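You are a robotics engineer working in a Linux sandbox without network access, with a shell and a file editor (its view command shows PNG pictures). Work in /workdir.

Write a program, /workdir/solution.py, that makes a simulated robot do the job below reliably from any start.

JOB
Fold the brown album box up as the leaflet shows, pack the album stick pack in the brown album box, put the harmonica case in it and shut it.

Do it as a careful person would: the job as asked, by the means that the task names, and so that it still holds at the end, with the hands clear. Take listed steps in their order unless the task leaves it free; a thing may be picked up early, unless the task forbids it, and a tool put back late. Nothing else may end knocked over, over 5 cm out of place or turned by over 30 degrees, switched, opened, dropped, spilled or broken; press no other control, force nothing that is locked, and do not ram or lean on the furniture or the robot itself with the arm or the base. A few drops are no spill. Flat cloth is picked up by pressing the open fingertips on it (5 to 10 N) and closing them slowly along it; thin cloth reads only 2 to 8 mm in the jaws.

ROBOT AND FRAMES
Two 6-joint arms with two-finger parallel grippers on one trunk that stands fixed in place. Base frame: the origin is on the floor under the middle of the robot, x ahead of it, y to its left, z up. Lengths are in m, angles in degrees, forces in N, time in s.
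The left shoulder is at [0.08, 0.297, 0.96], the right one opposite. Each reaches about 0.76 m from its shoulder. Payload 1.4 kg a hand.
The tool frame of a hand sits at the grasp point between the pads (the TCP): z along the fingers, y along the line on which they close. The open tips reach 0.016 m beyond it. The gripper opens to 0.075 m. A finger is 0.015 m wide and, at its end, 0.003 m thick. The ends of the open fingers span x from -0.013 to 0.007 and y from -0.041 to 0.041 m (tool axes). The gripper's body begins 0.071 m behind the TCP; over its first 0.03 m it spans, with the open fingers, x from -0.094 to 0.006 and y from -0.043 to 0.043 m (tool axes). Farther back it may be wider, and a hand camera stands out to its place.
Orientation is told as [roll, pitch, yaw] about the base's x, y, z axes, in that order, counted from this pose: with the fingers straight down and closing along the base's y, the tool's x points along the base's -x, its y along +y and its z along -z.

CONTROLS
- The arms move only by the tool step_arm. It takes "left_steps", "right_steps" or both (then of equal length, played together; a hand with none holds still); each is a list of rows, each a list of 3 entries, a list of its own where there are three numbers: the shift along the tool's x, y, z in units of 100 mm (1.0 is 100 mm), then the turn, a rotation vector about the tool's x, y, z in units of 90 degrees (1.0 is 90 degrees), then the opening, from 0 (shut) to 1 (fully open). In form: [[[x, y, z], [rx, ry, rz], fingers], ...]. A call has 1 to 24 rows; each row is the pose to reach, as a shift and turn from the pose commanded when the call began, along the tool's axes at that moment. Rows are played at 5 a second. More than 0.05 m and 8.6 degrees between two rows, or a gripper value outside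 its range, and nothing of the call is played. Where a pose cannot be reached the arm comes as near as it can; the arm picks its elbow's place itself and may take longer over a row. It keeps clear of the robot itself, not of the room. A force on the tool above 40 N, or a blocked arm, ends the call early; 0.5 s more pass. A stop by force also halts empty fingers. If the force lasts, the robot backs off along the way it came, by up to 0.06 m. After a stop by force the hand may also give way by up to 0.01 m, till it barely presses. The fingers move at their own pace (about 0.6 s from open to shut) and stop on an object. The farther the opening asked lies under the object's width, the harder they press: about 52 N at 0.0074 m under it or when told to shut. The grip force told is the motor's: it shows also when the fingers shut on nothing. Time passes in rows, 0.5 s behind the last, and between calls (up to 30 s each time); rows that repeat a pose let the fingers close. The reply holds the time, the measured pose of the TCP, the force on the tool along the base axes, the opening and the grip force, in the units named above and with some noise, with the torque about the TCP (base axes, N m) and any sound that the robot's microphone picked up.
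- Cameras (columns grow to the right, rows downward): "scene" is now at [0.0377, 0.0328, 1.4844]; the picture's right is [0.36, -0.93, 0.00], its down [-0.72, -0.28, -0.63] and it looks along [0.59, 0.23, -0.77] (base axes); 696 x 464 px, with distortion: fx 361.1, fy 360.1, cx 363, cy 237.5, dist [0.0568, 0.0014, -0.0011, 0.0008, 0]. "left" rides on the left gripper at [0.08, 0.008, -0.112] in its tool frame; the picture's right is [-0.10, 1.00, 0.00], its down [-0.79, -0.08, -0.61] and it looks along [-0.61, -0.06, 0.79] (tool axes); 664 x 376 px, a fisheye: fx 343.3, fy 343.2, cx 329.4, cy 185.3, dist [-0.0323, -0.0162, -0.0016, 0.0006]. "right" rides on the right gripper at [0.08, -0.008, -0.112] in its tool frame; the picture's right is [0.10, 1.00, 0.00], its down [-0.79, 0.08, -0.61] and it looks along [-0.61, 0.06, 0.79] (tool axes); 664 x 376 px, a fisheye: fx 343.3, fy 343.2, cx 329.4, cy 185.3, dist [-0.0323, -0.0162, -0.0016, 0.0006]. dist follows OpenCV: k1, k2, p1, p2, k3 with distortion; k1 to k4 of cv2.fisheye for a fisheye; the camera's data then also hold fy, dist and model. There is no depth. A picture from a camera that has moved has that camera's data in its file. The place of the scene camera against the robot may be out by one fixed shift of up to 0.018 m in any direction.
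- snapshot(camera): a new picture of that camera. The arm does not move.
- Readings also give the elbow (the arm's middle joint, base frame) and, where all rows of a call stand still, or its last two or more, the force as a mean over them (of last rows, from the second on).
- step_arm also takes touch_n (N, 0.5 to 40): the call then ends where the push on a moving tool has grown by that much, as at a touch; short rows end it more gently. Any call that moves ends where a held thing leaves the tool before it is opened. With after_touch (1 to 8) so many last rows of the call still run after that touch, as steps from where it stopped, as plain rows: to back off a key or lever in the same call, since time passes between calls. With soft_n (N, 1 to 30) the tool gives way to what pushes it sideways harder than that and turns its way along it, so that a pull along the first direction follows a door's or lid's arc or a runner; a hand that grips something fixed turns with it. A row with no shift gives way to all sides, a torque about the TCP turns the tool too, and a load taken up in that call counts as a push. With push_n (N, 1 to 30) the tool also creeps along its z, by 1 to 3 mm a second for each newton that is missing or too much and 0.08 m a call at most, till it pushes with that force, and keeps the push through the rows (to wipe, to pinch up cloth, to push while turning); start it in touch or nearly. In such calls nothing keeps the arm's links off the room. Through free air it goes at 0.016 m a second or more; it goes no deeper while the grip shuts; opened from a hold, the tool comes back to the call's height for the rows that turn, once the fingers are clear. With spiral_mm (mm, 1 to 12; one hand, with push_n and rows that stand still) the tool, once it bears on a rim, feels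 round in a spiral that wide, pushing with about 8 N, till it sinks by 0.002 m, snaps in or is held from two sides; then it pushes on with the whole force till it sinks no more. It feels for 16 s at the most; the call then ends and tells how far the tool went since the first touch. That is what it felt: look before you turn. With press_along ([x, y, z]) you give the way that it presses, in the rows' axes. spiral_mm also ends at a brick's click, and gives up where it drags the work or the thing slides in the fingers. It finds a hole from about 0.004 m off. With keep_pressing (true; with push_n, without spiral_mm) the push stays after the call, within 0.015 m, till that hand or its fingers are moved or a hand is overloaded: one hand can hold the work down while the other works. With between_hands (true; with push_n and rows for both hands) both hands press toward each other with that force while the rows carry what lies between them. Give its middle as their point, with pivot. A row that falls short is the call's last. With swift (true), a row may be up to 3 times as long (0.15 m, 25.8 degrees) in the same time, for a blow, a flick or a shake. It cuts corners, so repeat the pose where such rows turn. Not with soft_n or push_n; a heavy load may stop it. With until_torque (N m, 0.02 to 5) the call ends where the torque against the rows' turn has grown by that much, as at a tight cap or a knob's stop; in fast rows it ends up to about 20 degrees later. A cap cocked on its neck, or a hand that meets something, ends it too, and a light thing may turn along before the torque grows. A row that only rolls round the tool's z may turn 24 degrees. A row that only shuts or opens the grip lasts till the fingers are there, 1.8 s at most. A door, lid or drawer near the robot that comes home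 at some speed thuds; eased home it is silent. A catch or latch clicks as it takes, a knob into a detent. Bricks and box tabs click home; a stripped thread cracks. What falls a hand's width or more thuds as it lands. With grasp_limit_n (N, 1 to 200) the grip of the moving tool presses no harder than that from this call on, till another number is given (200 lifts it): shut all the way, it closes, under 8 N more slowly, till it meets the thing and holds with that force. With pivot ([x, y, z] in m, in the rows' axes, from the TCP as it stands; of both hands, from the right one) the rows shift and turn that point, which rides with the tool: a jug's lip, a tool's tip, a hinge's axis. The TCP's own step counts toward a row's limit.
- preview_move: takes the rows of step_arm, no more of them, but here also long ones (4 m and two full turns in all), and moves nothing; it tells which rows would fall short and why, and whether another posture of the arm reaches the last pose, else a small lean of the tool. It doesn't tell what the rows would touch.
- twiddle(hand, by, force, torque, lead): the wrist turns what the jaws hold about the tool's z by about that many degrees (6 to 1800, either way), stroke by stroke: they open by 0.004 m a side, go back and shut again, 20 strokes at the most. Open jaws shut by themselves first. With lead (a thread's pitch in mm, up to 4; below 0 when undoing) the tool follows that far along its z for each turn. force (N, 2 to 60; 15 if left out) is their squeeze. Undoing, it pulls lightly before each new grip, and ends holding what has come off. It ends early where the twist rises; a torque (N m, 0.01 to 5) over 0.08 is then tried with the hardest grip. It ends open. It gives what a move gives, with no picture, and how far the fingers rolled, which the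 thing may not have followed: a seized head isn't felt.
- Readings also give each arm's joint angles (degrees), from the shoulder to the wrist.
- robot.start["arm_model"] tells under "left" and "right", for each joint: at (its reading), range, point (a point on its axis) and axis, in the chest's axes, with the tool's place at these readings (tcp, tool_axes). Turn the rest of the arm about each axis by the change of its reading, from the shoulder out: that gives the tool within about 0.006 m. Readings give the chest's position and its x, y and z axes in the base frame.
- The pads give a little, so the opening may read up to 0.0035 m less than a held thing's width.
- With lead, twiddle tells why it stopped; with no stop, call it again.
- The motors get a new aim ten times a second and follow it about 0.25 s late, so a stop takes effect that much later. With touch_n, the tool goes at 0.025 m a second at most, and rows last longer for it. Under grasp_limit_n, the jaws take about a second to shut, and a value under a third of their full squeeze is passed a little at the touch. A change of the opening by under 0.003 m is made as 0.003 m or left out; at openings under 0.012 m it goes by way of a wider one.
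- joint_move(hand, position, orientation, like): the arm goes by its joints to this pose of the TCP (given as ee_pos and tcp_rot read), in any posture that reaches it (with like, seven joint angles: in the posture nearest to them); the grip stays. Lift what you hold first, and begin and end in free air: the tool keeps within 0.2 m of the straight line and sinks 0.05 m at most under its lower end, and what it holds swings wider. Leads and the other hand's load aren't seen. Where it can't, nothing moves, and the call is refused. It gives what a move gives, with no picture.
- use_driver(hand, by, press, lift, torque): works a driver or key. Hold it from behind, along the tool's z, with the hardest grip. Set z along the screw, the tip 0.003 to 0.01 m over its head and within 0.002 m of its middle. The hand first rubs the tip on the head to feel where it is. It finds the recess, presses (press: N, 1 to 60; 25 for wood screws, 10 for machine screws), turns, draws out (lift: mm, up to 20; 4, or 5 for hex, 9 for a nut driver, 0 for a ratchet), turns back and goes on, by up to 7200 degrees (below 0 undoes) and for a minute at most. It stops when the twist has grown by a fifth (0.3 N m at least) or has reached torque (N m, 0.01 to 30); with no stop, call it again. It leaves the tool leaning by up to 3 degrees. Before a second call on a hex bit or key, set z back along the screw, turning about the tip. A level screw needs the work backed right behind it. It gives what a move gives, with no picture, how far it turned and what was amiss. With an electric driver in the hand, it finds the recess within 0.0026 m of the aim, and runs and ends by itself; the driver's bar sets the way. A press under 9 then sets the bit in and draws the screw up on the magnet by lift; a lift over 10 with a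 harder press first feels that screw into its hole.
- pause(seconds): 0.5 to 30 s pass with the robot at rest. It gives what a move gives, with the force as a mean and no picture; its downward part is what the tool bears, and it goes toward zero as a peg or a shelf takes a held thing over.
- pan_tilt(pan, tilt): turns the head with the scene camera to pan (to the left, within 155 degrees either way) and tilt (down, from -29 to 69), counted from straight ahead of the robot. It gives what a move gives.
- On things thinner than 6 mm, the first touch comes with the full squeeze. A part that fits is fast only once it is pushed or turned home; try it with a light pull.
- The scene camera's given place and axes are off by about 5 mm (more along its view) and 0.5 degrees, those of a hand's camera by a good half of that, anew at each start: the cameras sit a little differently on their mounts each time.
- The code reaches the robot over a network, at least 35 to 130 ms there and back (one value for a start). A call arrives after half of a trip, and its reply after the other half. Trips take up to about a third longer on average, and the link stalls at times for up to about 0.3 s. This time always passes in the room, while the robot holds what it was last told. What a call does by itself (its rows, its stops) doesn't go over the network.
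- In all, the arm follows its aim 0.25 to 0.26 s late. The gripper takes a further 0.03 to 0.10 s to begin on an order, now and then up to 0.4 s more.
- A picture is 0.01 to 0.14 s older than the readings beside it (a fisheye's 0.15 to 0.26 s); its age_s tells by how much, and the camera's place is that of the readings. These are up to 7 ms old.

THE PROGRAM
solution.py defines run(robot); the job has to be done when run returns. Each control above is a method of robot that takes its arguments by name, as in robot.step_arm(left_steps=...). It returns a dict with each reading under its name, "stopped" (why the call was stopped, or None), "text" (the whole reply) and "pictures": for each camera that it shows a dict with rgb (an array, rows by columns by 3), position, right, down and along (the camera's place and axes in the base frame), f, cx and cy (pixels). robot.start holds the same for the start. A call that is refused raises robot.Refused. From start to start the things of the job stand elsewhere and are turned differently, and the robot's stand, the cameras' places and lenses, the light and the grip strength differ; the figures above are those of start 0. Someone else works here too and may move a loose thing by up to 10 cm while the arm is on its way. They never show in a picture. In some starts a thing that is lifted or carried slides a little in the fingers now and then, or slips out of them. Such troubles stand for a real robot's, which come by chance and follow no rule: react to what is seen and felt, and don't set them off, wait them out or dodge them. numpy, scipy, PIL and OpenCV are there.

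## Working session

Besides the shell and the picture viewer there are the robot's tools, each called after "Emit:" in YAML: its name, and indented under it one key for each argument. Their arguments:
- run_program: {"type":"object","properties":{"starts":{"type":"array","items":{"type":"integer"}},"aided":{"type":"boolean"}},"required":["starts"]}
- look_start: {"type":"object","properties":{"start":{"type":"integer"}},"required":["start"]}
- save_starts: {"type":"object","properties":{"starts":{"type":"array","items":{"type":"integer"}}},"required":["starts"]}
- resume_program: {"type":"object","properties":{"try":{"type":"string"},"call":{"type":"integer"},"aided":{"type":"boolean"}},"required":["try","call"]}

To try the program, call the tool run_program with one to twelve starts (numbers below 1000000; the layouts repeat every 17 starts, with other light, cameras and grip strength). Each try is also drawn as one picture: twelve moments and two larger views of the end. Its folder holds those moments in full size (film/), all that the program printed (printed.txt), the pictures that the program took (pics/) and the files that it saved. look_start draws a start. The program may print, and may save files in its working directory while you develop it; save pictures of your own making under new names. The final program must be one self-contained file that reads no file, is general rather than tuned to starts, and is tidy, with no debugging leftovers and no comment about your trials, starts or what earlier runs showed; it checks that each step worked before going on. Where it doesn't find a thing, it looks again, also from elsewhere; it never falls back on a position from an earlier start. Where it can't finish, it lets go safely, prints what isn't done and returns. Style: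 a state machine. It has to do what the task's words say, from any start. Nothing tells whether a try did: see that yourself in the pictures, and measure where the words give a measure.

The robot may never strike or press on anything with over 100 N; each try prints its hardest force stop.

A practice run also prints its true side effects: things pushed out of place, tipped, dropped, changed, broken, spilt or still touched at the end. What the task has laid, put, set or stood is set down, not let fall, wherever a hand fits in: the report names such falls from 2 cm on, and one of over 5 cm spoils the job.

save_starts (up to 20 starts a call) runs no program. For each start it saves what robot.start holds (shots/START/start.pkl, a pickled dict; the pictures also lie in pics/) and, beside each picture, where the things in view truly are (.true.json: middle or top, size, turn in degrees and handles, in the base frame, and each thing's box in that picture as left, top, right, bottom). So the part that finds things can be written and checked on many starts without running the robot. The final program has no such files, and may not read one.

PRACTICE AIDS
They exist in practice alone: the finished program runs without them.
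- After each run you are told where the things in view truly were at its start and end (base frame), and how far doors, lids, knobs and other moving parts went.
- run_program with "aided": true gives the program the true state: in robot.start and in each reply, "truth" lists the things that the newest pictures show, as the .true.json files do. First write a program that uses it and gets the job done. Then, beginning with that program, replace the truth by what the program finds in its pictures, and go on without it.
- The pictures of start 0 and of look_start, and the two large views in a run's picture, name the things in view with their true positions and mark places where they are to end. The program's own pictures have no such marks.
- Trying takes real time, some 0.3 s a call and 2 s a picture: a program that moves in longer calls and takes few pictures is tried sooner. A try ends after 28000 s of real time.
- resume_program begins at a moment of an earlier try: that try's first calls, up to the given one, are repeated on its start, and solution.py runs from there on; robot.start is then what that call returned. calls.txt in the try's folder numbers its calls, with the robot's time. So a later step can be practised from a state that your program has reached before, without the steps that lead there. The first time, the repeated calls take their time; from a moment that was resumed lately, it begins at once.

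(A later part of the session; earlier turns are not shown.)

View /tmp/m.png

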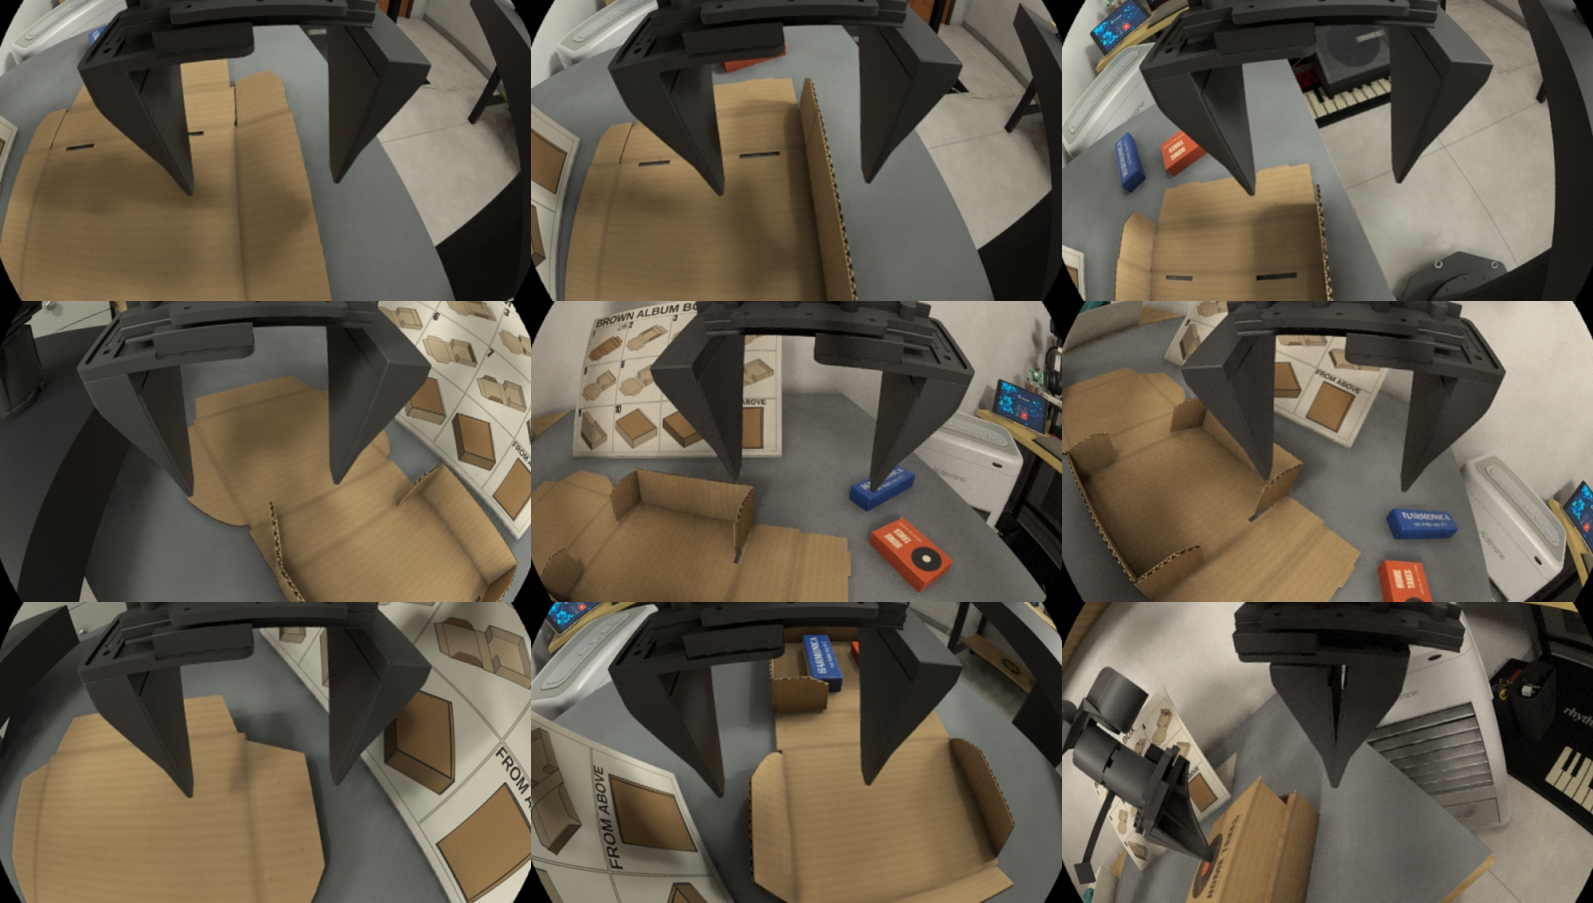

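```bash
cd /workdir/dev; cat > src/35_find.py <<'EOF'


# ---------------------------------------------------------------- finding things on the table

class Chart:
    """A square map of the table's plane; columns run along x and rows along y."""

    def __init__(self, middle, half, cell):
        self.middle, self.cell, self.count = np.array(middle[:2], float), cell, int(half / cell)
        self.shape = (2 * self.count + 1,) * 2

    def warp(self, camera, image, falloff=0):
        """The picture laid on the table; far parts count for less by this power of their distance."""
        k = np.arange(-self.count, self.count + 1) * self.cell
        ground = np.dstack([*np.meshgrid(self.middle[0] + k, self.middle[1] + k), np.full(self.shape, TABLE)])
        rays = unit(ground - camera.place)
        pixels = np.where((rays @ camera.axes[2] > 0.1)[..., None], camera.project(ground), -9)
        laid = cv2.remap(image.astype(np.float32), pixels.astype(np.float32), None, cv2.INTER_LINEAR)
        return laid * (abs(rays[..., 2]) ** falloff).astype(np.float32) if falloff else laid

    def fill(self, polygons, ring=0):
        """Ones within the polygons, and minus ones in a ring of this width round them."""
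        mask = np.zeros(self.shape, np.float32)
        for polygon in polygons:
            corners = (np.array(polygon)[:, :2] - self.middle) / self.cell + self.count
            cv2.fillConvexPoly(mask, cv2.convexHull(np.round(corners * 8).astype(np.int32)), 1, shift=3)
        size = 2 * int(ring / self.cell) + 1
        return 2 * mask - cv2.dilate(mask, cv2.getStructuringElement(cv2.MORPH_ELLIPSE, (size, size)))

    def overlay(self, level, stencil, turns):
        """The place (m) of the stencil's middle and its turn at which it agrees best with the map."""
        best, middle = (-np.inf,), (len(stencil) - 1) / 2
        for turn in turns:
            turned = cv2.warpAffine(stencil, cv2.getRotationMatrix2D((middle, middle), -turn, 1), stencil.shape)
            _, score, _, corner = cv2.minMaxLoc(cv2.matchTemplate(level, turned, cv2.TM_CCORR))
            best = max(best, (score, corner, turn))
        return self.middle + (np.array(best[1]) + middle - self.count) * self.cell, best[2], best[0] / abs(stencil).sum()


def shadow(camera, points):
    """Where the rays from the camera through these points meet the table."""
    rays = points - camera.place
    return camera.place + rays * ((TABLE - camera.place[2]) / np.minimum(rays[..., 2:], -0.01))


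def rectangle(length, width):
    return np.array([(1, 1, 0), (-1, 1, 0), (-1, -1, 0), (1, -1, 0)]) * (length / 2, width / 2, 0)


class Footing:
    """Where a thing stands on the table and how it is turned."""

    def __init__(self, place, turn):
        self.place, self.turn, self.R = np.array([*place[:2], TABLE]), turn, rot(EZ * turn)

    def world(self, points):
        return self.place + np.asarray(points) @ self.R.T

    def local(self, points):
        return (points - self.place) @ self.R


WORKSPACE = (0.5, 0.15)
TABLE_SIZE = np.array([0.66, 0.94])
LEAFLET = np.array([(x, y, z) for x, z in ((0, 0), (0.134, 0.265), (0.193, 0)) for y in (-0.21, 0.21)])


def table_colour(view, camera, belief):
    """The table's brightness and brownness, taken from a ring round the card."""
    chart = Chart(belief.box / 1000, 0.38, 0.005)
    ring = chart.fill(CARD.slabs(belief.frames()), 0.04) - chart.fill(CARD.slabs(belief.frames()), 0.01) < 0
    ring &= chart.warp(camera, 1 - view.blind) > 0.9
    return [np.median(chart.warp(camera, image)[ring]) for image in (view.rgb[..., 2], view.brown)]


def find_leaflet(view, camera, shade):
    """The middle of the leaflet's foot, turned to face away from the robot: a bright, printed band on the table."""
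    level = np.log(view.rgb[..., 2] + 5)
    printed = cv2.blur(abs(level - cv2.medianBlur(level, 5)), (21, 21))
    bright = np.clip((level - np.log(shade * 1.25 + 5)) / 0.1, -1, 1) * (1 - view.blind)
    chart, frame = Chart(WORKSPACE, 0.75, 0.004), Chart((0, 0), 0.28, 0.004)
    stencil = frame.fill([rectangle(0.03, 0.42) + (0.015, 0, 0)], 0.03)
    stencil[:, frame.count + 7:] = 0
    level = chart.warp(camera, np.where(bright > 0, bright * np.clip(printed / 0.012, 0, 1), bright))
    place, turn, _ = chart.overlay(level, stencil, range(-100, 101, 4))
    place, turn, score = chart.overlay(level, stencil, turn + np.arange(-3, 3.1))
    return Footing(place, turn) if score > 0.4 else None


def find_table(view, camera, shade, tint, covered):
    alike = np.minimum((0.025 - abs(view.brown - tint)) / 0.01, (0.4 - abs(np.log(view.rgb[..., 2] / shade + 0.1))) / 0.1)
    chart, frame = Chart(WORKSPACE, 1.1, 0.006), Chart((0, 0), 0.66, 0.006)
    level = chart.warp(camera, np.clip(alike, -1, 1) * (1 - view.blind)) * (chart.fill(covered, 0.012) == 0)
    stencil = frame.fill([rectangle(*TABLE_SIZE)], 0.05)
    place, turn, _ = chart.overlay(level, stencil, range(-90, 90, 4))
    place, turn, score = chart.overlay(level, stencil, turn + np.arange(-3, 3.1))
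    return Footing(place, turn) if score > 0.15 else None


class Item:
    """A thing to be packed: a block that is told by its colour."""

    DIRECTIONS = np.array([(cos(a), sin(a)) for a in range(0, 360, 12)])

    def __init__(self, name, size, colour, berth):
        self.name, self.dimensions, self.colour, self.berth = name, np.array(size), np.array(colour), berth
        self.size, self.footing = self.dimensions, None

    def corners(self, footing=None, size=None):
        return (footing or self.footing).world((CUBE + EZ) * (self.size if size is None else size) / 2)

    def find(self, view, camera, table):
        """Fits the block, flat or on edge, to the patch of its colour; tells whether it was there."""
        patch = (view.rgb @ self.colour / (view.rgb.sum(2) + 25) > 0.2) & (view.blind == 0)
        patch = cv2.morphologyEx(patch.astype(np.uint8), cv2.MORPH_CLOSE, np.ones((3, 3), np.uint8))
        cut = cv2.dilate(np.pad(view.blind[2:-2, 2:-2], 2, constant_values=1), np.ones((5, 5), np.uint8))
        fits = []
        for outline in cv2.findContours(patch, cv2.RETR_EXTERNAL, cv2.CHAIN_APPROX_NONE)[0]:
            pixels = outline[:, 0]
            ground = shadow(camera, camera.place + camera.rays(pixels))
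            area = cv2.contourArea(cv2.convexHull(ground[:, :2].astype(np.float32))) / self.dimensions[:2].prod()
            if not 0.4 < area < 3.5 or (abs(table.local(ground.mean(0))[:2]) > TABLE_SIZE / 2 + 0.04).any():
                continue
            extent = ground[:, :2] @ self.DIRECTIONS.T
            whole = cut[tuple(pixels[extent.argmax(0)].T[::-1])] == 0
            if whole.mean() < 0.6:
                continue

            def misfit(x, size):
                edge = shadow(camera, self.corners(Footing(x[:2] / 1000, x[2]), size))[:, :2] @ self.DIRECTIONS.T
                excess = (edge.max(0) - extent.max(0)) * 1000
                return np.where(excess > 0, excess * (0.05 + 0.6 * whole), excess)

            axis = np.linalg.svd(ground[:, :2] - ground[:, :2].mean(0), full_matrices=False)[2][0]
            for size, handicap in ((self.dimensions, 1), (self.dimensions[[0, 2, 1]], 3)):
                fit = least_squares(misfit, [*ground.mean(0)[:2] * 1000, np.arctan2(axis[1], axis[0]) / RAD],
                                    loss="soft_l1", args=(size,))
                fits.append((abs(fit.fun).mean() * handicap, Footing(fit.x[:2] / 1000, fit.x[2]), size))
        error, footing, size = min(fits, key=lambda fit: fit[0], default=(np.inf, None, None))
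        self.error = error
        if error < 5:
            self.footing, self.size = footing, size
        return error < 5


def packing_list():
    return [Item("album stick pack", (0.085, 0.05, 0.018), (1, -1, 0), -38),
            Item("harmonica case", (0.108, 0.036, 0.023), (-1, 0, 1), 40)]
EOF
python3 - <<'EOF'
import re
s=open('src/10_geom.py').read()
s=s.replace("from scipy import ndimage\n","from scipy import ndimage\nfrom scipy.optimize import least_squares\n")
s=s.replace('''    def inside(self, pixels''','''    def rays(self, pixels):
        flat = ((pixels - self.middle) / self.focal).reshape(-1, 1, 2)
        flat = (cv2.fisheye if self.fisheye else cv2).undistortPoints(flat, np.eye(3), self.dist)[:, 0]
        return np.c_[flat, np.ones(len(flat))] @ self.axes

    def inside(self, pixels''')
open('src/10_geom.py','w').write(s)
s=open('src/20_card.py').read()
s=s.replace('''    def points(self, frames, which):''','''    @staticmethod
    def slabs(frames):
        """The corners of each panel."""
        return [np.array([(*p, z) for p in PANELS[name][3] for z in (0, THICK)]) / 1000 @ R.T + offset
                for name, R, offset in zip(NAMES, *frames)]

    def points(self, frames, which):''')
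open('src/20_card.py','w').write(s)
s=open('src/30_est.py').read()
s=s.replace("np.array([-0.3, -0.43, 0.80]), np.array([0.168, 0.43, 0.895])","np.array([-0.3, -0.43, 0.80]), np.array([0.168, 0.43, 0.885])")
open('src/30_est.py','w').write(s)
EOF
./mk.sh
cat > t_scan.py <<'EOF'
from lib import *
from lay import truth,truepose
import sys,time
ims=[]
for s in range(17):
    D=pickle.load(open(f'scans/{s}.pkl','rb')); b=Belief(D['start']); v=View('scene',*D['views'][0]); b.admit(v); cam=b.camera(v)[0]; T=truth(s); t0=time.time()
    chart=Chart(WORKSPACE,0.75,0.005); level=np.clip((v.brown-0.11)/0.04,-1,1)*(1-v.blind)
    st=Chart((0,0),0.37,0.005).fill(CARD.slabs(CARD.frames((0,0,0),{})),0.02)
    p,t,sc=chart.overlay(chart.warp(cam,level),st,range(-180,180,4)); b.reset(b.part['box'],[*p*1000,t],[30,30,5])
    b.x,b.cov,share,n=b.fit_card(v,(5,3,3)); cam=b.camera(v)[0]
    shade,tint=table_colour(v,cam,b); lf=find_leaflet(v,cam,shade); cov=CARD.slabs(b.frames())+([shadow(cam,lf.world(LEAFLET))] if lf else []); tb=find_table(v,cam,shade,tint,cov)
    its=packing_list(); ok=[i.find(v,cam,tb) for i in its]
    print(s,'sc %.2f'%sc,b.box-truepose(T)*[1e3,1e3,1],'share %.2f'%share,n,'shade %.0f %.3f'%(shade,tint),'leaf',lf and (tb.local(lf.place)[:2]*1e3,lf.turn),'tab',tb.place[:2]*1e3,tb.turn,[(np.append((i.footing.place[:2]-T[i.name]['centre'][:2])*1e3,wrap(i.footing.turn-T[i.name]['yaw'],180)),round(i.error,1),i.size[2]) for i,o in zip(its,ok) if o].__repr__().replace('array','').replace('np.float64',''),'%.1f'%(time.time()-t0))
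    ch=Chart((0.5,0.2),0.62,0.004); im=np.ascontiguousarray(ch.warp(cam,v.rgb)[:,:,::-1].astype(np.uint8))
    def draw(pts,c): cv2.polylines(im,[cv2.convexHull(np.round((np.array(pts)[:,:2]-ch.middle)/ch.cell+ch.count).astype(np.int32))],True,c,1)
    draw(tb.world(rectangle(*TABLE_SIZE)),(0,255,0))
    if lf: draw(shadow(cam,lf.world(LEAFLET[:4])),(0,0,255))
    im=np.ascontiguousarray(im.transpose(1,0,2)[::-1,::-1]); cv2.putText(im,str(s),(5,20),0,0.7,(0,255,255),2); ims.append(im)
ims+=[0*im]
cv2.imwrite('/tmp/m.png',np.vstack([np.hstack(ims[i:i+6]) for i in range(0,18,6)]))
EOF
python3 t_scan.py
```

```text
0 sc 0.89 [-7.8  6.  -0.1] share 0.99 326 shade 119 0.031 leaf (array([215.3, 314.6]), np.float64(45.0)) tab [794. 138.] 83.0 [(([-7.1,  4.9,  0.9]), (2.3), (0.018)), (([-11. ,   4.3,   0. ]), (4.6), (0.023))] 0.4
1 sc 0.50 [10.7  4.8  0.3] share 0.92 363 shade 110 -0.023 leaf (array([ -91.9, -643.5]), np.float64(72.0)) tab [578. 246.] 45.0 [] 0.4
2 sc 0.34 [10.5 10.1 -0.1] share 0.98 266 shade 109 -0.031 leaf (array([-284.2,  -79.1]), np.float64(72.0)) tab [746.  48.] 85.0 [(([10.8,  8.7,  2. ]), (3.0), (0.018)), (([ 8.4,  8.6, -3.5]), (3.5), (0.023))] 0.4
3 sc 0.35 [-12.2  -1.6   0. ] share 0.98 284 shade 126 -0.028 leaf (array([271.5, 240.4]), np.float64(-42.0)) tab [458. 192.] 45.0 [(([-13.1,   0. ,  -4. ]), (4.4), (0.023))] 0.4Traceback (most recent call last):
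  File "/workdir/dev/t_scan.py", line 12, in <module>
    its=packing_list(); ok=[i.find(v,cam,tb) for i in its]
                            ~~~~~~^^^^^^^^^^
  File "/workdir/dev/lib.py", line 663, in find
    if not 0.4 < area < 3.5 or (abs(table.local(ground.mean(0))[:2]) > TABLE_SIZE / 2 + 0.04).any():
                                    ^^^^^^^^^^^
AttributeError: 'NoneType' object has no attribute 'local'
```

View /tmp/m.png

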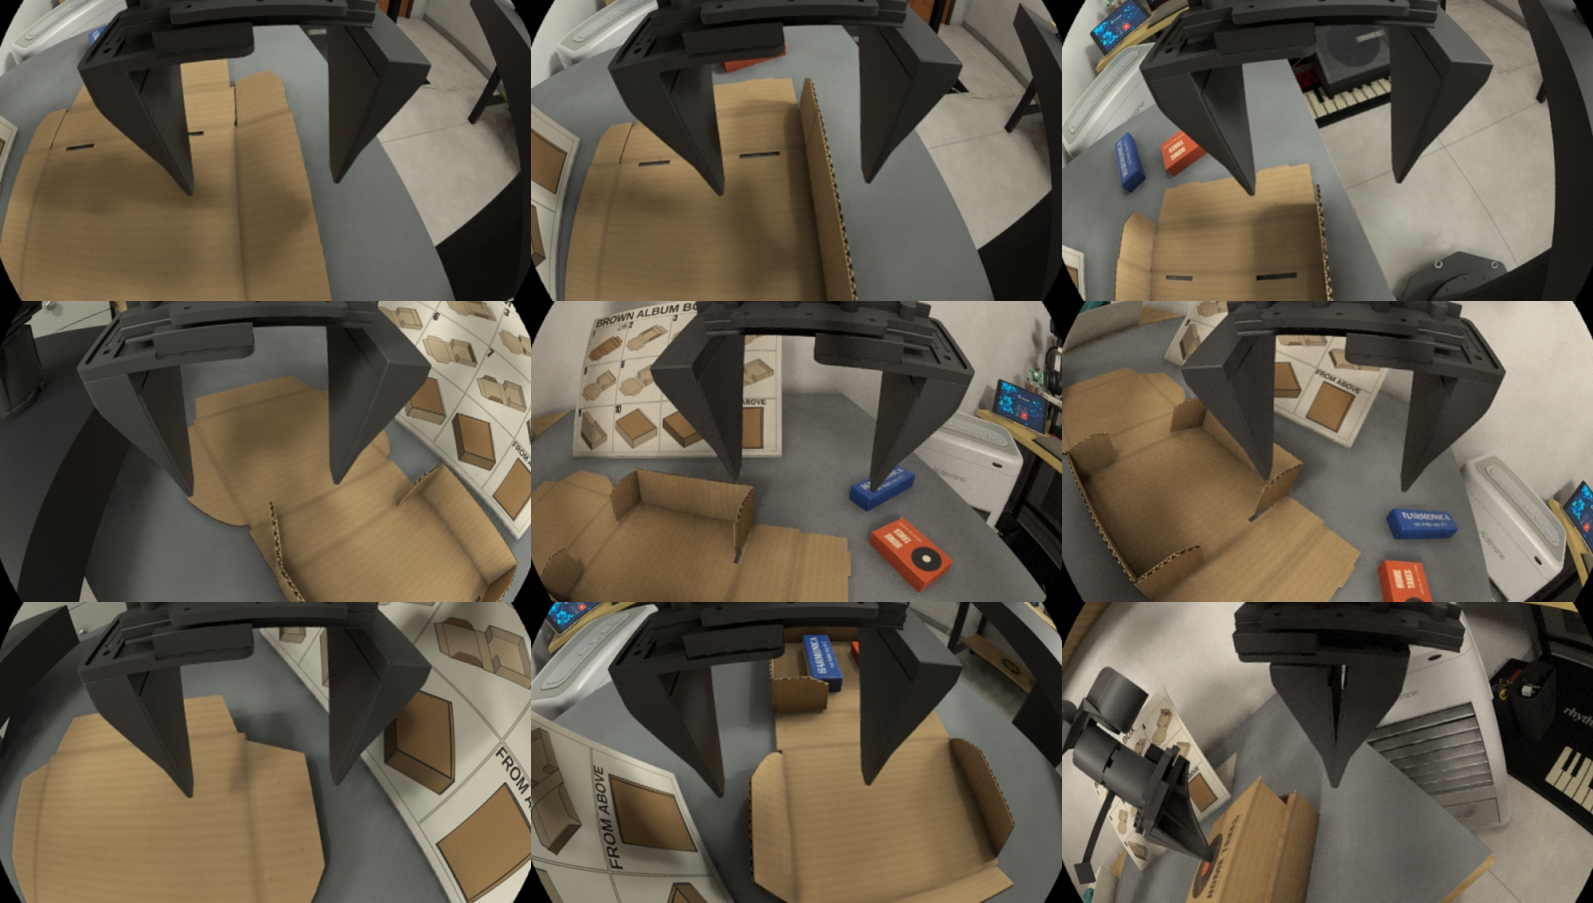

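```bash
cd /workdir/dev; cat > t_col.py <<'EOF'
from lib import *
from lay import truth,truepose
np.set_printoptions(precision=3,linewidth=200)
ims=[]
for s in range(17):
    D=pickle.load(open(f'scans/{s}.pkl','rb')); b=Belief(D['start']); v=View('scene',*D['views'][0]); b.admit(v); cam=b.camera(v)[0]; T=truth(s)
    b.reset(b.part['box'],truepose(T)*[1e3,1e3,1],1)
    chart=Chart(b.box/1000,0.38,0.005); sl=CARD.slabs(b.frames()); seen=chart.warp(cam,1-v.blind)>.9
    ring=(chart.fill(sl,0.05)-chart.fill(sl,0.025)<0)&seen; ins=(cv2.erode(chart.fill(sl),np.ones((9,9)))>0)&seen
    rgb=chart.warp(cam,v.rgb); br=chart.warp(cam,v.brown)
    print(s,np.median(rgb[ring],0).round(),np.median(rgb[ins],0).round(),'tab %.3f card'%np.median(br[ring]),np.percentile(br[ins],[3,50,97]),'global %.3f'%np.median(v.brown[abs(v.brown)<0.1]))
    if s in (0,1,3,4,6,7,12,16):
        t=np.median(rgb[ring],0); n=v.rgb/t; L=np.log(n[...,2]+0.03); brown=(n[...,0]-n[...,2])/(n.sum(2)+.2)
        ch=Chart((0.5,0.2),0.62,0.004)
        lv=np.log(v.rgb[...,2]+5); pr=cv2.blur(abs(lv-cv2.medianBlur(lv,5)),(21,21))
        for im in (128+L*200,128+brown*2500,pr*8000): ims.append(np.clip(ch.warp(cam,im),0,255).astype(np.uint8).T[::-1,::-1])
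cv2.imwrite('/tmp/m.png',np.vstack([np.hstack(ims[i:i+6]) for i in range(0,24,6)]))
EOF
python3 t_col.py
```

```text
0 [132. 126. 119.] [163. 129.  88.] tab 0.030 card [0.173 0.185 0.195] global 0.046
1 [102. 109. 110.] [150. 132.  98.] tab -0.023 card [0.116 0.13  0.142] global -0.005
2 [ 97. 101. 106.] [119. 103.  79.] tab -0.030 card [0.113 0.126 0.134] global -0.012
3 [117. 126. 126.] [173. 155. 116.] tab -0.027 card [0.113 0.125 0.137] global -0.007
4 [115. 116. 122.] [155. 132. 100.] tab -0.024 card [0.115 0.131 0.14 ] global -0.004
5 [108. 118. 121.] [134. 120.  91.] tab -0.036 card [0.107 0.12  0.126] global -0.016
6 [108. 106. 105.] [152. 124.  90.] tab 0.002 card [0.15  0.16  0.169] global 0.020
7 [119. 116. 108.] [156. 128.  89.] tab 0.020 card [0.161 0.171 0.184] global 0.034
8 [130. 127. 127.] [157. 126.  93.] tab 0.001 card [0.144 0.158 0.168] global 0.018
9 [ 98. 101.  98.] [155. 133.  92.] tab 0.004 card [0.147 0.157 0.167] global 0.022
10 [ 99. 100. 100.] [139. 117.  86.] tab -0.013 card [0.136 0.145 0.154] global 0.005
11 [102. 104. 104.] [133. 111.  80.] tab -0.008 card [0.134 0.151 0.158] global 0.011
12 [107. 109. 114.] [138. 116.  89.] tab -0.024 card [0.12  0.135 0.144] global -0.007
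13 [112. 105.  96.] [154. 123.  81.] tab 0.035 card [0.175 0.188 0.199] global 0.047
14 [ 99. 100.  96.] [150. 124.  89.] tab 0.003 card [0.148 0.16  0.166] global 0.021
15 [95. 97. 96.] [138. 115.  82.] tab 0.001 card [0.145 0.157 0.167] global 0.017
16 [100.  99.  92.] [136. 112.  78.] tab 0.013 card [0.157 0.168 0.177] global 0.029
```

View /tmp/m.png

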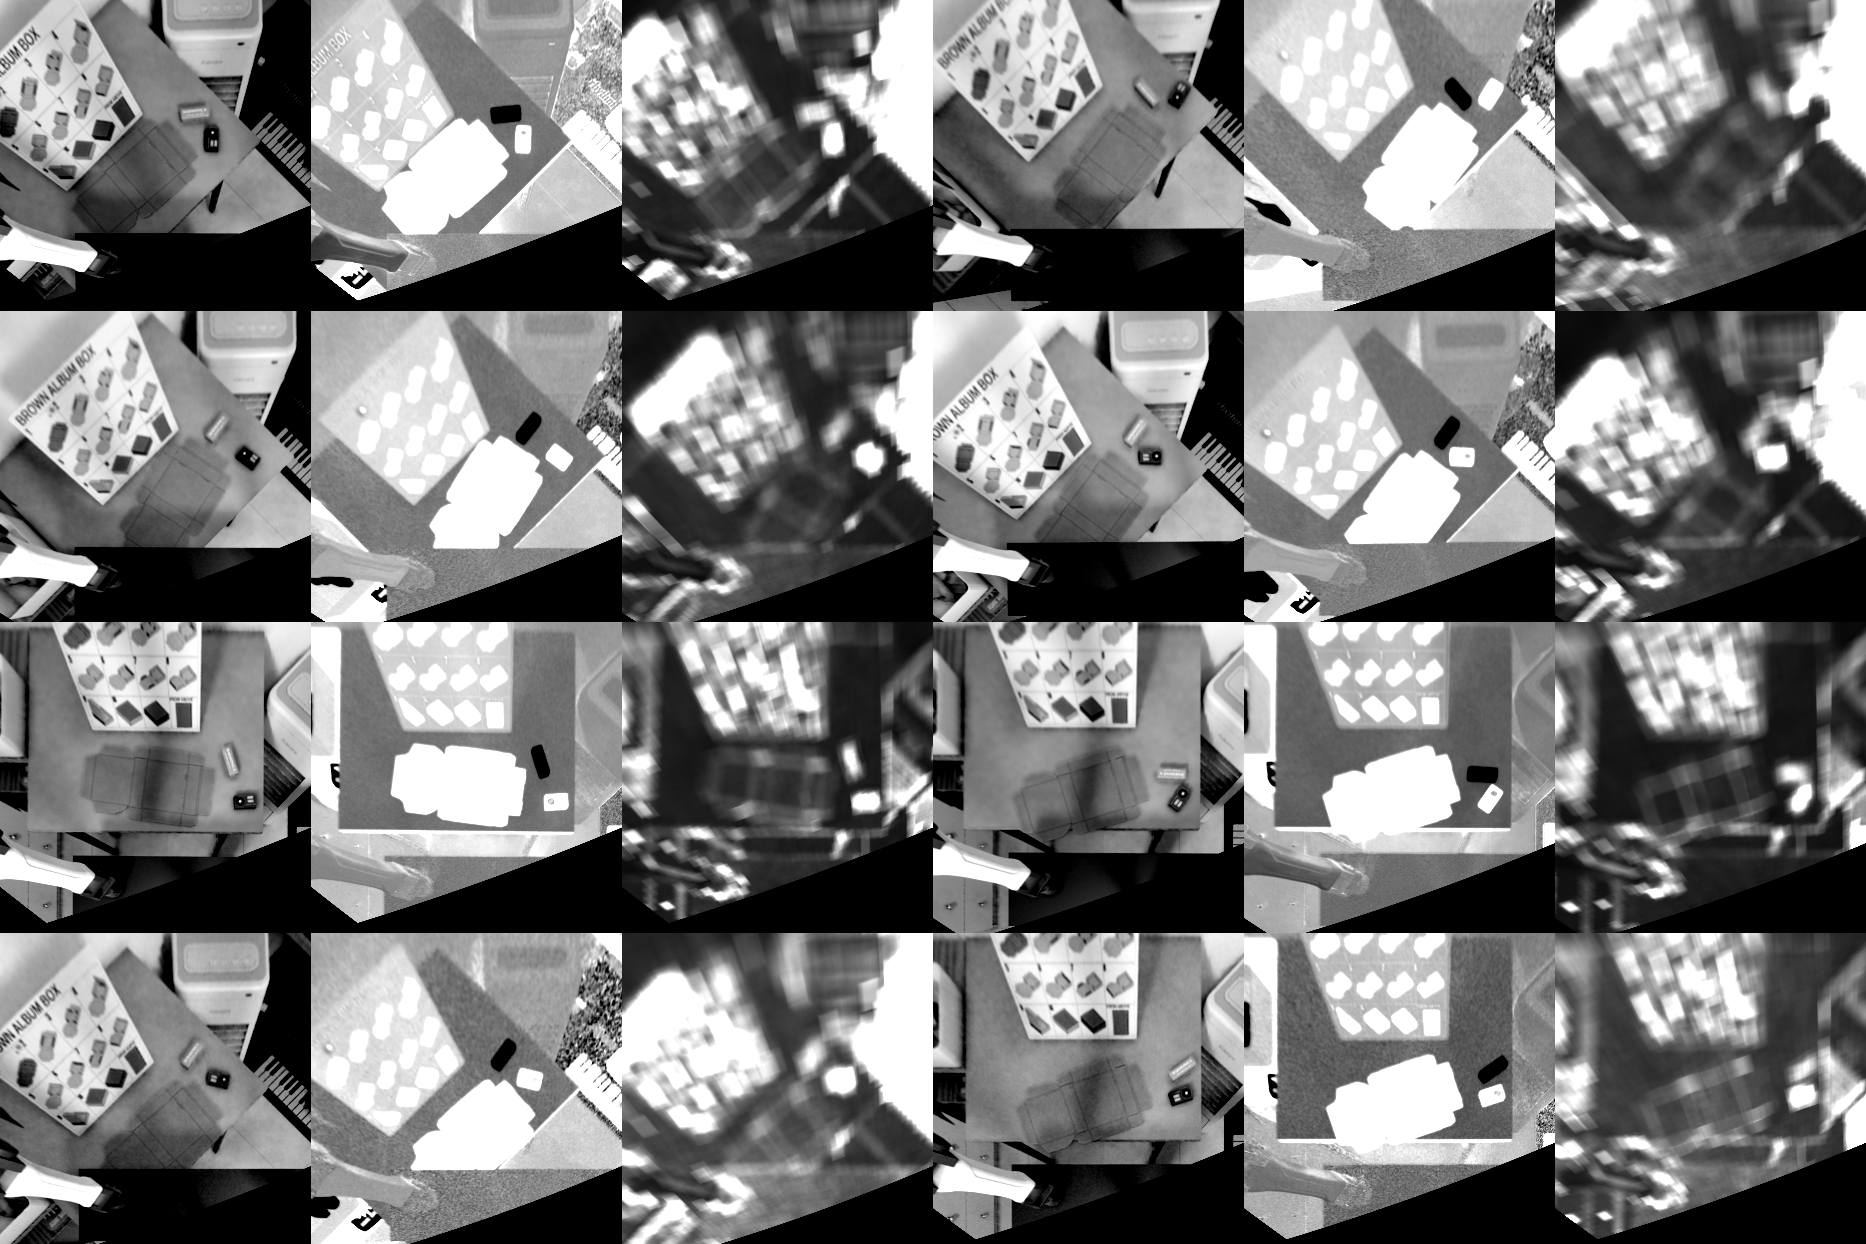

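```bash
cd /workdir/dev; python3 - <<'EOF'
s=open('src/30_est.py').read()
s=s.replace('''        self.brown = (self.rgb[..., 0] - self.rgb[..., 2]) / (self.rgb.sum(2) + 25)
''','''        brown = (self.rgb[..., 0] - self.rgb[..., 2]) / (self.rgb.sum(2) + 25)
        grey = brown[(abs(brown) < 0.12) & (self.rgb.sum(2) > 200)]
        self.brown = brown - (np.percentile(grey, 15) if grey.size else 0)      # naught on the table, 0.16 on card
''')
open('src/30_est.py','w').write(s)
s=open('src/35_find.py').read()
a=s.index('def table_colour'); b=s.index('class Item')
s=s[:a]+'''def find_table_and_leaflet(view, camera, frames):
    """The table is the patch of the colour that surrounds the card; the leaflet's foot is a straight gap in it."""
    chart, frame = Chart(WORKSPACE, 1.1, 0.005), Chart((0, 0), 0.64, 0.005)
    seen, brown = chart.warp(camera, 1 - view.blind) > 0.99, chart.warp(camera, view.brown)
    card = chart.fill(CARD.slabs(frames), 0.01) != 0
    around = (chart.fill(CARD.slabs(frames), 0.05) != 0) & ~card & seen
    alike = np.clip((0.022 - abs(brown - np.percentile(brown[around], 35))) / 0.008, -1, 1) * seen
    table = chart.search(np.maximum(alike, -0.3) * ~card, frame.fill([rectangle(*TABLE_SIZE)], 0.05), 90)
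    stencil = frame.fill([rectangle(0.12, 0.42) + (0.06, 0, 0)], 0.03)
    stencil[:, frame.count + 6:] = np.maximum(stencil[:, frame.count + 6:], 0) / 3
    on_table = chart.fill([table[0].world(rectangle(*TABLE_SIZE - 0.04))])
    leaflet = chart.search(np.where(card, -1, -alike) * on_table, stencil, 100)
    print(table[1], leaflet[1])
    return (table[0], leaflet[0]) if table[1] > 0.15 and leaflet[1] > 0.5 else (None, None)


'''+s[b:]
s=s.replace('''        return self.middle + (np.array(best[1]) + middle - self.count) * self.cell, best[2], best[0] / abs(stencil).sum()
''','''        place = self.middle + (np.array(best[1]) + middle - self.count) * self.cell
        return Footing(place, best[2]), best[0] / abs(stencil).sum()

    def search(self, level, stencil, span):
        rough = self.overlay(level, stencil, range(-span, span + 1, 4))[0]
        return self.overlay(level, stencil, rough.turn + np.arange(-3, 3.1))
''').replace("cv2.matchTemplate(level, turned","cv2.matchTemplate(level.astype(np.float32), turned").replace('''"""The place (m) of the stencil's middle and its turn at which it agrees best with the map."""''','''"""The footing of the stencil's middle at which it agrees best with the map, and how well."""''')
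s=s.replace("excess = (edge.max(0) - extent.max(0)) * 1000","excess = (edge.max(0) - extent.max(0)) * 1000 + bleed").replace("            axis = np.linalg.svd","            bleed = np.linalg.norm(ground.mean(0) - camera.place) / camera.focal[0] * 500\n            axis = np.linalg.svd")
open('src/35_find.py','w').write(s)
s=open('t_scan.py').read()
s=s.replace("p,t,sc=chart.overlay(chart.warp(cam,level),st,range(-180,180,4)); b.reset(b.part['box'],[*p*1000,t],[30,30,5])","f,sc=chart.search(chart.warp(cam,level),st,180); b.reset(b.part['box'],[*f.place[:2]*1000,f.turn],[30,30,5])").replace("v.brown-0.11","v.brown-0.1")
s=s.replace("shade,tint=table_colour(v,cam,b); lf=find_leaflet(v,cam,shade); cov=CARD.slabs(b.frames())+([shadow(cam,lf.world(LEAFLET))] if lf else []); tb=find_table(v,cam,shade,tint,cov)","tb,lf=find_table_and_leaflet(v,cam,b.frames())").replace("'shade %.0f %.3f'%(shade,tint),","")
open('t_scan.py','w').write(s)
EOF
./mk.sh; python3 t_scan.py | sed 's/np.float64//g; s/array//g' | cut -c1-230
```

```text
0.4715638 0.22284195Traceback (most recent call last):
  File "/workdir/dev/t_scan.py", line 12, in <module>
    its=packing_list(); ok=[i.find(v,cam,tb) for i in its]
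                            ~~~~~~^^^^^^^^^^
  File "/workdir/dev/lib.py", line 654, in find
    if not 0.4 < area < 3.5 or (abs(table.local(ground.mean(0))[:2]) > TABLE_SIZE / 2 + 0.04).any():
                                    ^^^^^^^^^^^
AttributeError: 'NoneType' object has no attribute 'local'
```

```bash
cd /workdir/dev; sed -i 's/and leaflet\[1\] > 0.5/and leaflet[1] > 0.1/' src/35_find.py; ./mk.sh; python3 t_scan.py | sed 's/np.float64//g; s/array//g' | paste - - | cut -c1-250
```

```text
0.4715638 0.22284195	0 sc 0.89 [-7.8  6.1 -0.1] share 0.99 326 leaf (([ 192.9, -135.7]), (-102.0)) tab [940.  25.] -50.0 [(([-7.2,  5. ,  2. ]), (3.1), (0.018))] 0.6
0.3688081 0.38166434	1 sc 0.88 [10.7  4.9  0.3] share 0.92 364 leaf (([-264.2,  214. ]), (103.0)) tab [ 960. -120.] -51.0 [] 0.6
0.34704864 0.28542152	2 sc 0.74 [10.5 10.  -0.1] share 0.98 266 leaf (([-107.5,   83. ]), (-45.0)) tab [900. -25.] -46.0 [(([10.4,  8.6, -3.7]), (3.8), (0.018)), (([ 7.5,  8.8, -5. ]), (4.4), (0.023))] 0.6
0.36403218 0.2695679	3 sc 0.76 [-12.2  -1.4   0. ] share 0.98 284 leaf (([-133.9,  114.4]), (-46.0)) tab [ 915. -145.] -56.0 [] 0.6
0.4199558 0.21891385	4 sc 0.66 [3.5 7.5 0.6] share 0.98 246 leaf (([-120.8,   75.1]), (-44.0)) tab [895. -35.] -48.0 [] 0.6
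0.35961062 0.2744842	5 sc 0.73 [  4.1 -13.1   0.1] share 0.98 258 leaf (([-130.9,  111.3]), (-44.0)) tab [ 885. -120.] -58.0 [(([  7.5, -15.4,   1. ]), (4.2), (0.018)), (([  3.9, -12.8,  -4. ]), (4.1), (0.023))] 0.6
0.3985715 0.3324727	6 sc 0.93 [-1.8  9.4 -0.5] share 0.98 380 leaf (([315., 215.]), (90.0)) tab [ 755. -305.] 90.0 [(([-5.1,  9.2, -4. ]), (2.9), (0.018)), (([-3.3,  7.5, -0. ]), (4.2), (0.023))] 0.6
0.56387246 0.4140303	7 sc 0.92 [ 5.1  1.9 -0.2] share 0.92 382 leaf (([283.5, 154.1]), (86.0)) tab [ 960. -310.] 74.0 [] 0.6
0.42501086 0.23045719	8 sc 0.78 [ 1.  -8.5  0.4] share 0.96 267 leaf (([-278.7,  235.7]), (103.0)) tab [920. -10.] -49.0 [(([ 4.2, -8.4,  2. ]), (3.2), (0.018))] 0.6
0.38237616 0.20991074	9 sc 0.89 [-0.   5.  -0.6] share 0.98 380 leaf (([-309.5,  193.4]), (103.0)) tab [960. -75.] -58.0 [(([ 1.1,  1. , -2. ]), (4.1), (0.018))] 0.7
0.40091768 0.48691562	10 sc 0.92 [ 1.4 -0.7 -0.3] share 0.98 382 leaf (([288.6, 128.2]), (90.0)) tab [ 900. -245.] 77.0 [(([ 0.4, -1.5,  2. ]), (3.0), (0.018)), (([ 1.3, -1.9,  4. ]), (3.9), (0.023))] 0.7
0.37217727 0.2016746	11 sc 0.75 [ 4.7 -5.7  0.3] share 0.95 280 leaf (([-118. ,  115.8]), (-46.0)) tab [950.  15.] -49.0 [(([ 8.3, -6.4, -1. ]), (4.0), (0.018))] 0.6
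0.3911408 0.26758668	12 sc 0.66 [-6.4 -1.2 -0. ] share 0.91 250 leaf (([-241.8,  282.2]), (103.0)) tab [915.   5.] -46.0 [(([-7.5, -0.1, -6. ]), (5.0), (0.023))] 0.6
0.47477025 0.22902387	13 sc 0.88 [10.6  7.2  0. ] share 0.98 326 leaf (([ 103.9, -208.1]), (-103.0)) tab [955.  30.] -52.0 [(([11.7,  6.3,  5. ]), (3.7), (0.018))] 0.6
0.39682966 0.22934489	14 sc 0.85 [ -0.1 -11.5  -0.3] share 0.98 322 leaf (([-123. ,   76.8]), (-46.0)) tab [ 960. -110.] -58.0 [(([ -0.9, -12.7,   3. ]), (3.6), (0.018))] 0.6
0.34756598 0.35733286	15 sc 0.83 [-9.4 -3.9 -0.2] share 0.96 309 leaf (([-268.1,  201. ]), (103.0)) tab [ 920. -125.] -54.0 [(([-9.2, -5.5, -0. ]), (3.6), (0.018))] 0.6
0.4689091 0.35807255	16 sc 0.93 [ 2.1 -3.9  0.1] share 0.93 381 leaf (([306.9, 126.7]), (88.0)) tab [ 955. -310.] 86.0 [(([ 2.4, -5. ,  0. ]), (3.2), (0.018)), (([ 2.4, -4. ,  1. ]), (4.8), (0.023))] 0.6
```

View /tmp/m.png

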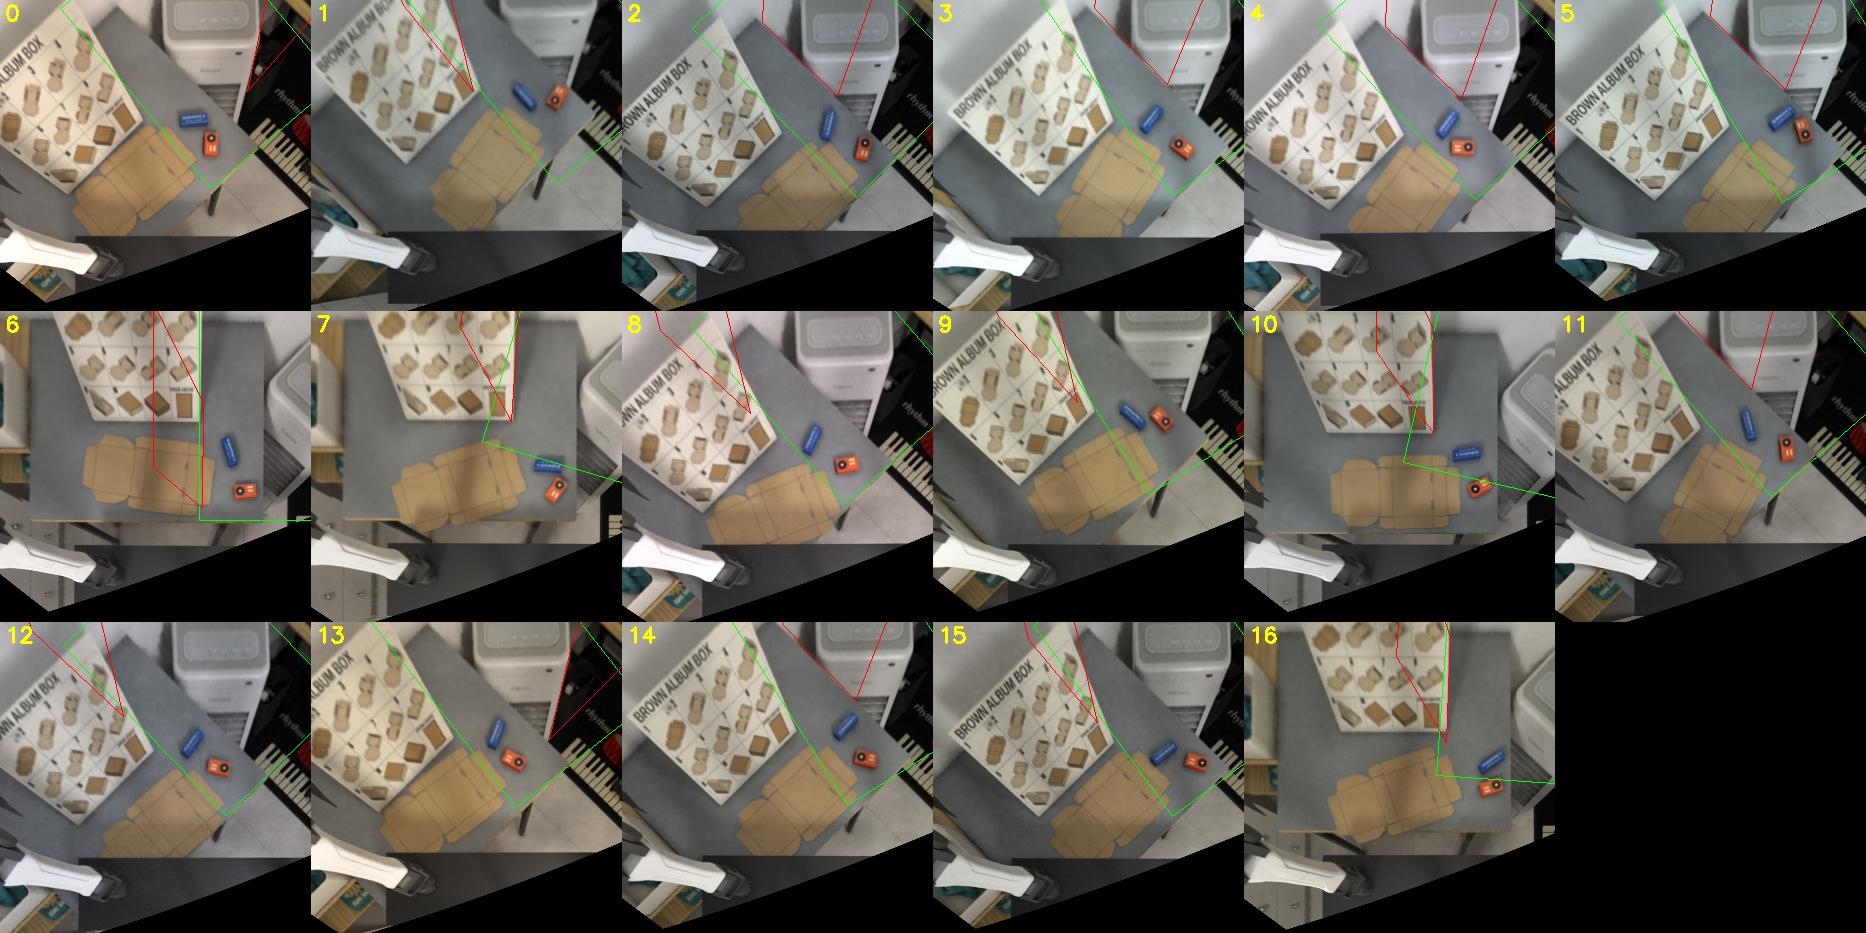

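```bash
cd /workdir/dev; python3 - <<'EOF'
s=open('src/35_find.py').read()
s=s.replace("np.array([0.66, 0.94])","np.array([0.80, 0.935])").replace("Chart((0, 0), 0.64, 0.005)","Chart((0, 0), 0.68, 0.005)")
s=s.replace("seen, brown = chart.warp(camera, 1 - view.blind) > 0.99, chart.warp(camera, view.brown)","""seen = chart.warp(camera, 1 - view.blind) > 0.99
    brown, light = (chart.warp(camera, image) for image in (view.brown, np.log(view.rgb.sum(2) + 1)))""")
s=s.replace("    alike = np.clip((0.022 - abs(brown - np.percentile(brown[around], 35))) / 0.008, -1, 1) * seen\n","""    alike = np.minimum((0.016 - abs(brown - np.percentile(brown[around], 35))) / 0.006,
                       (0.45 - abs(light - np.median(light[around]))) / 0.1)
    alike = np.where(card, 1, np.clip(alike, -1, 1) * seen)
""").replace("np.maximum(alike, -0.3) * ~card","np.maximum(alike, -0.3)").replace("np.where(card, -1, -alike) * on_table","-alike * on_table")
open('src/35_find.py','w').write(s)
s=open('t_scan.py').read()
s=s.replace("    im=np.ascontiguousarray(im.transpose","    for i,o in zip(its,ok):\n        if o: draw(shadow(cam,i.corners()),(0,255,255))\n    im=np.ascontiguousarray(im.transpose")
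open('t_scan.py','w').write(s)
EOF
./mk.sh; python3 t_scan.py | sed 's/np.float64//g; s/array//g' | paste - - | cut -c1-250
```

```text
0.3518755 0.9230376	0 sc 0.89 [-7.8  6.1 -0.1] share 0.99 326 leaf (([-2.4, 67.2]), (44.0)) tab [540. 355.] 46.0 [(([-7.2,  5. ,  2. ]), (3.1), (0.018))] 0.7
0.4490059 0.9526311	1 sc 0.88 [10.7  4.9  0.3] share 0.92 364 leaf (([ 0.5, 14.1]), (45.0)) tab [625. 280.] 47.0 [] 0.7
0.34768268 0.9213102	2 sc 0.74 [10.5 10.  -0.1] share 0.98 266 leaf (([3.6, 3.5]), (46.0)) tab [440. 325.] 46.0 [(([10.4,  8.6, -3.7]), (3.8), (0.018)), (([ 7.5,  8.8, -5. ]), (4.4), (0.023))] 0.6
0.38340813 0.95128846	3 sc 0.76 [-12.2  -1.4   0. ] share 0.98 284 leaf (([-7.1, 14.1]), (45.0)) tab [500. 245.] 45.0 [] 0.6
0.3446019 0.94683284	4 sc 0.66 [3.5 7.5 0.6] share 0.98 246 leaf (([-6.9,  7.2]), (46.0)) tab [440. 330.] 46.0 [] 0.6
0.36714515 0.9264337	5 sc 0.73 [  4.1 -13.1   0.1] share 0.98 258 leaf (([3.6, 3.5]), (45.0)) tab [470. 265.] 46.0 [(([  7.5, -15.4,   1. ]), (4.2), (0.018)), (([  3.9, -12.8,  -4. ]), (4.1), (0.023))] 0.6
0.5236723 0.94689643	6 sc 0.93 [-1.8  9.4 -0.5] share 0.98 380 leaf (([-5.,  0.]), (0.0)) tab [685. 230.] 0.0 [(([-5.1,  9.2, -4. ]), (2.9), (0.018)), (([-3.3,  7.5, -0. ]), (4.2), (0.023))] 0.6
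0.5056724 0.9514846	7 sc 0.92 [ 5.1  1.9 -0.2] share 0.92 382 leaf (([10.,  5.]), (0.0)) tab [675. 220.] 0.0 [(([ 2.3,  0.8, -1. ]), (3.5), (0.018))] 0.6
0.3505337 0.9228925	8 sc 0.78 [ 1.  -8.5  0.4] share 0.96 267 leaf (([32.4, 71.3]), (45.0)) tab [500. 280.] 51.0 [(([ 4.2, -8.4,  2. ]), (3.2), (0.018))] 0.6
0.42606002 0.9485032	9 sc 0.89 [-0.   5.  -0.6] share 0.98 380 leaf (([-7.1,  7.1]), (44.0)) tab [580. 325.] 45.0 [(([ 1.1,  1. , -2. ]), (4.1), (0.018))] 0.6
0.5121782 0.93155926	10 sc 0.92 [ 1.4 -0.7 -0.3] share 0.98 382 leaf (([-5.,  5.]), (0.0)) tab [640. 270.] 0.0 [(([ 0.4, -1.5,  2. ]), (3.0), (0.018)), (([ 1.3, -1.9,  4. ]), (3.9), (0.023))] 0.6
0.36938712 0.92379683	11 sc 0.75 [ 4.7 -5.7  0.3] share 0.95 280 leaf (([14.9, 13.4]), (45.0)) tab [505. 365.] 48.0 [(([ 8.3, -6.4, -1. ]), (4.0), (0.018))] 0.6
0.35506228 0.9320192	12 sc 0.66 [-6.4 -1.2 -0. ] share 0.91 250 leaf (([ 9.3, 63.4]), (45.0)) tab [500. 305.] 47.0 [(([-7.5, -0.1, -6. ]), (5.0), (0.023))] 0.6
0.35504508 0.93136966	13 sc 0.88 [10.6  7.2  0. ] share 0.98 326 leaf (([ 82.6, 117. ]), (43.0)) tab [565. 275.] 60.0 [(([11.7,  6.3,  5. ]), (3.7), (0.018))] 0.6
0.40890938 0.95193976	14 sc 0.85 [ -0.1 -11.5  -0.3] share 0.98 322 leaf (([-7.1,  7.1]), (44.0)) tab [545. 275.] 45.0 [(([ -0.9, -12.7,   3. ]), (3.6), (0.018))] 0.6
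0.3843859 0.94129544	15 sc 0.83 [-9.4 -3.9 -0.2] share 0.96 309 leaf (([-7.1,  7.1]), (45.0)) tab [500. 245.] 45.0 [(([-9.2, -5.5, -0. ]), (3.6), (0.018))] 0.6
0.50855404 0.95883757	16 sc 0.93 [ 2.1 -3.9  0.1] share 0.93 381 leaf (([5., 5.]), (0.0)) tab [675. 215.] 0.0 [(([ 2.4, -5. ,  0. ]), (3.2), (0.018)), (([ 2.4, -4. ,  1. ]), (4.8), (0.023))] 0.6
```

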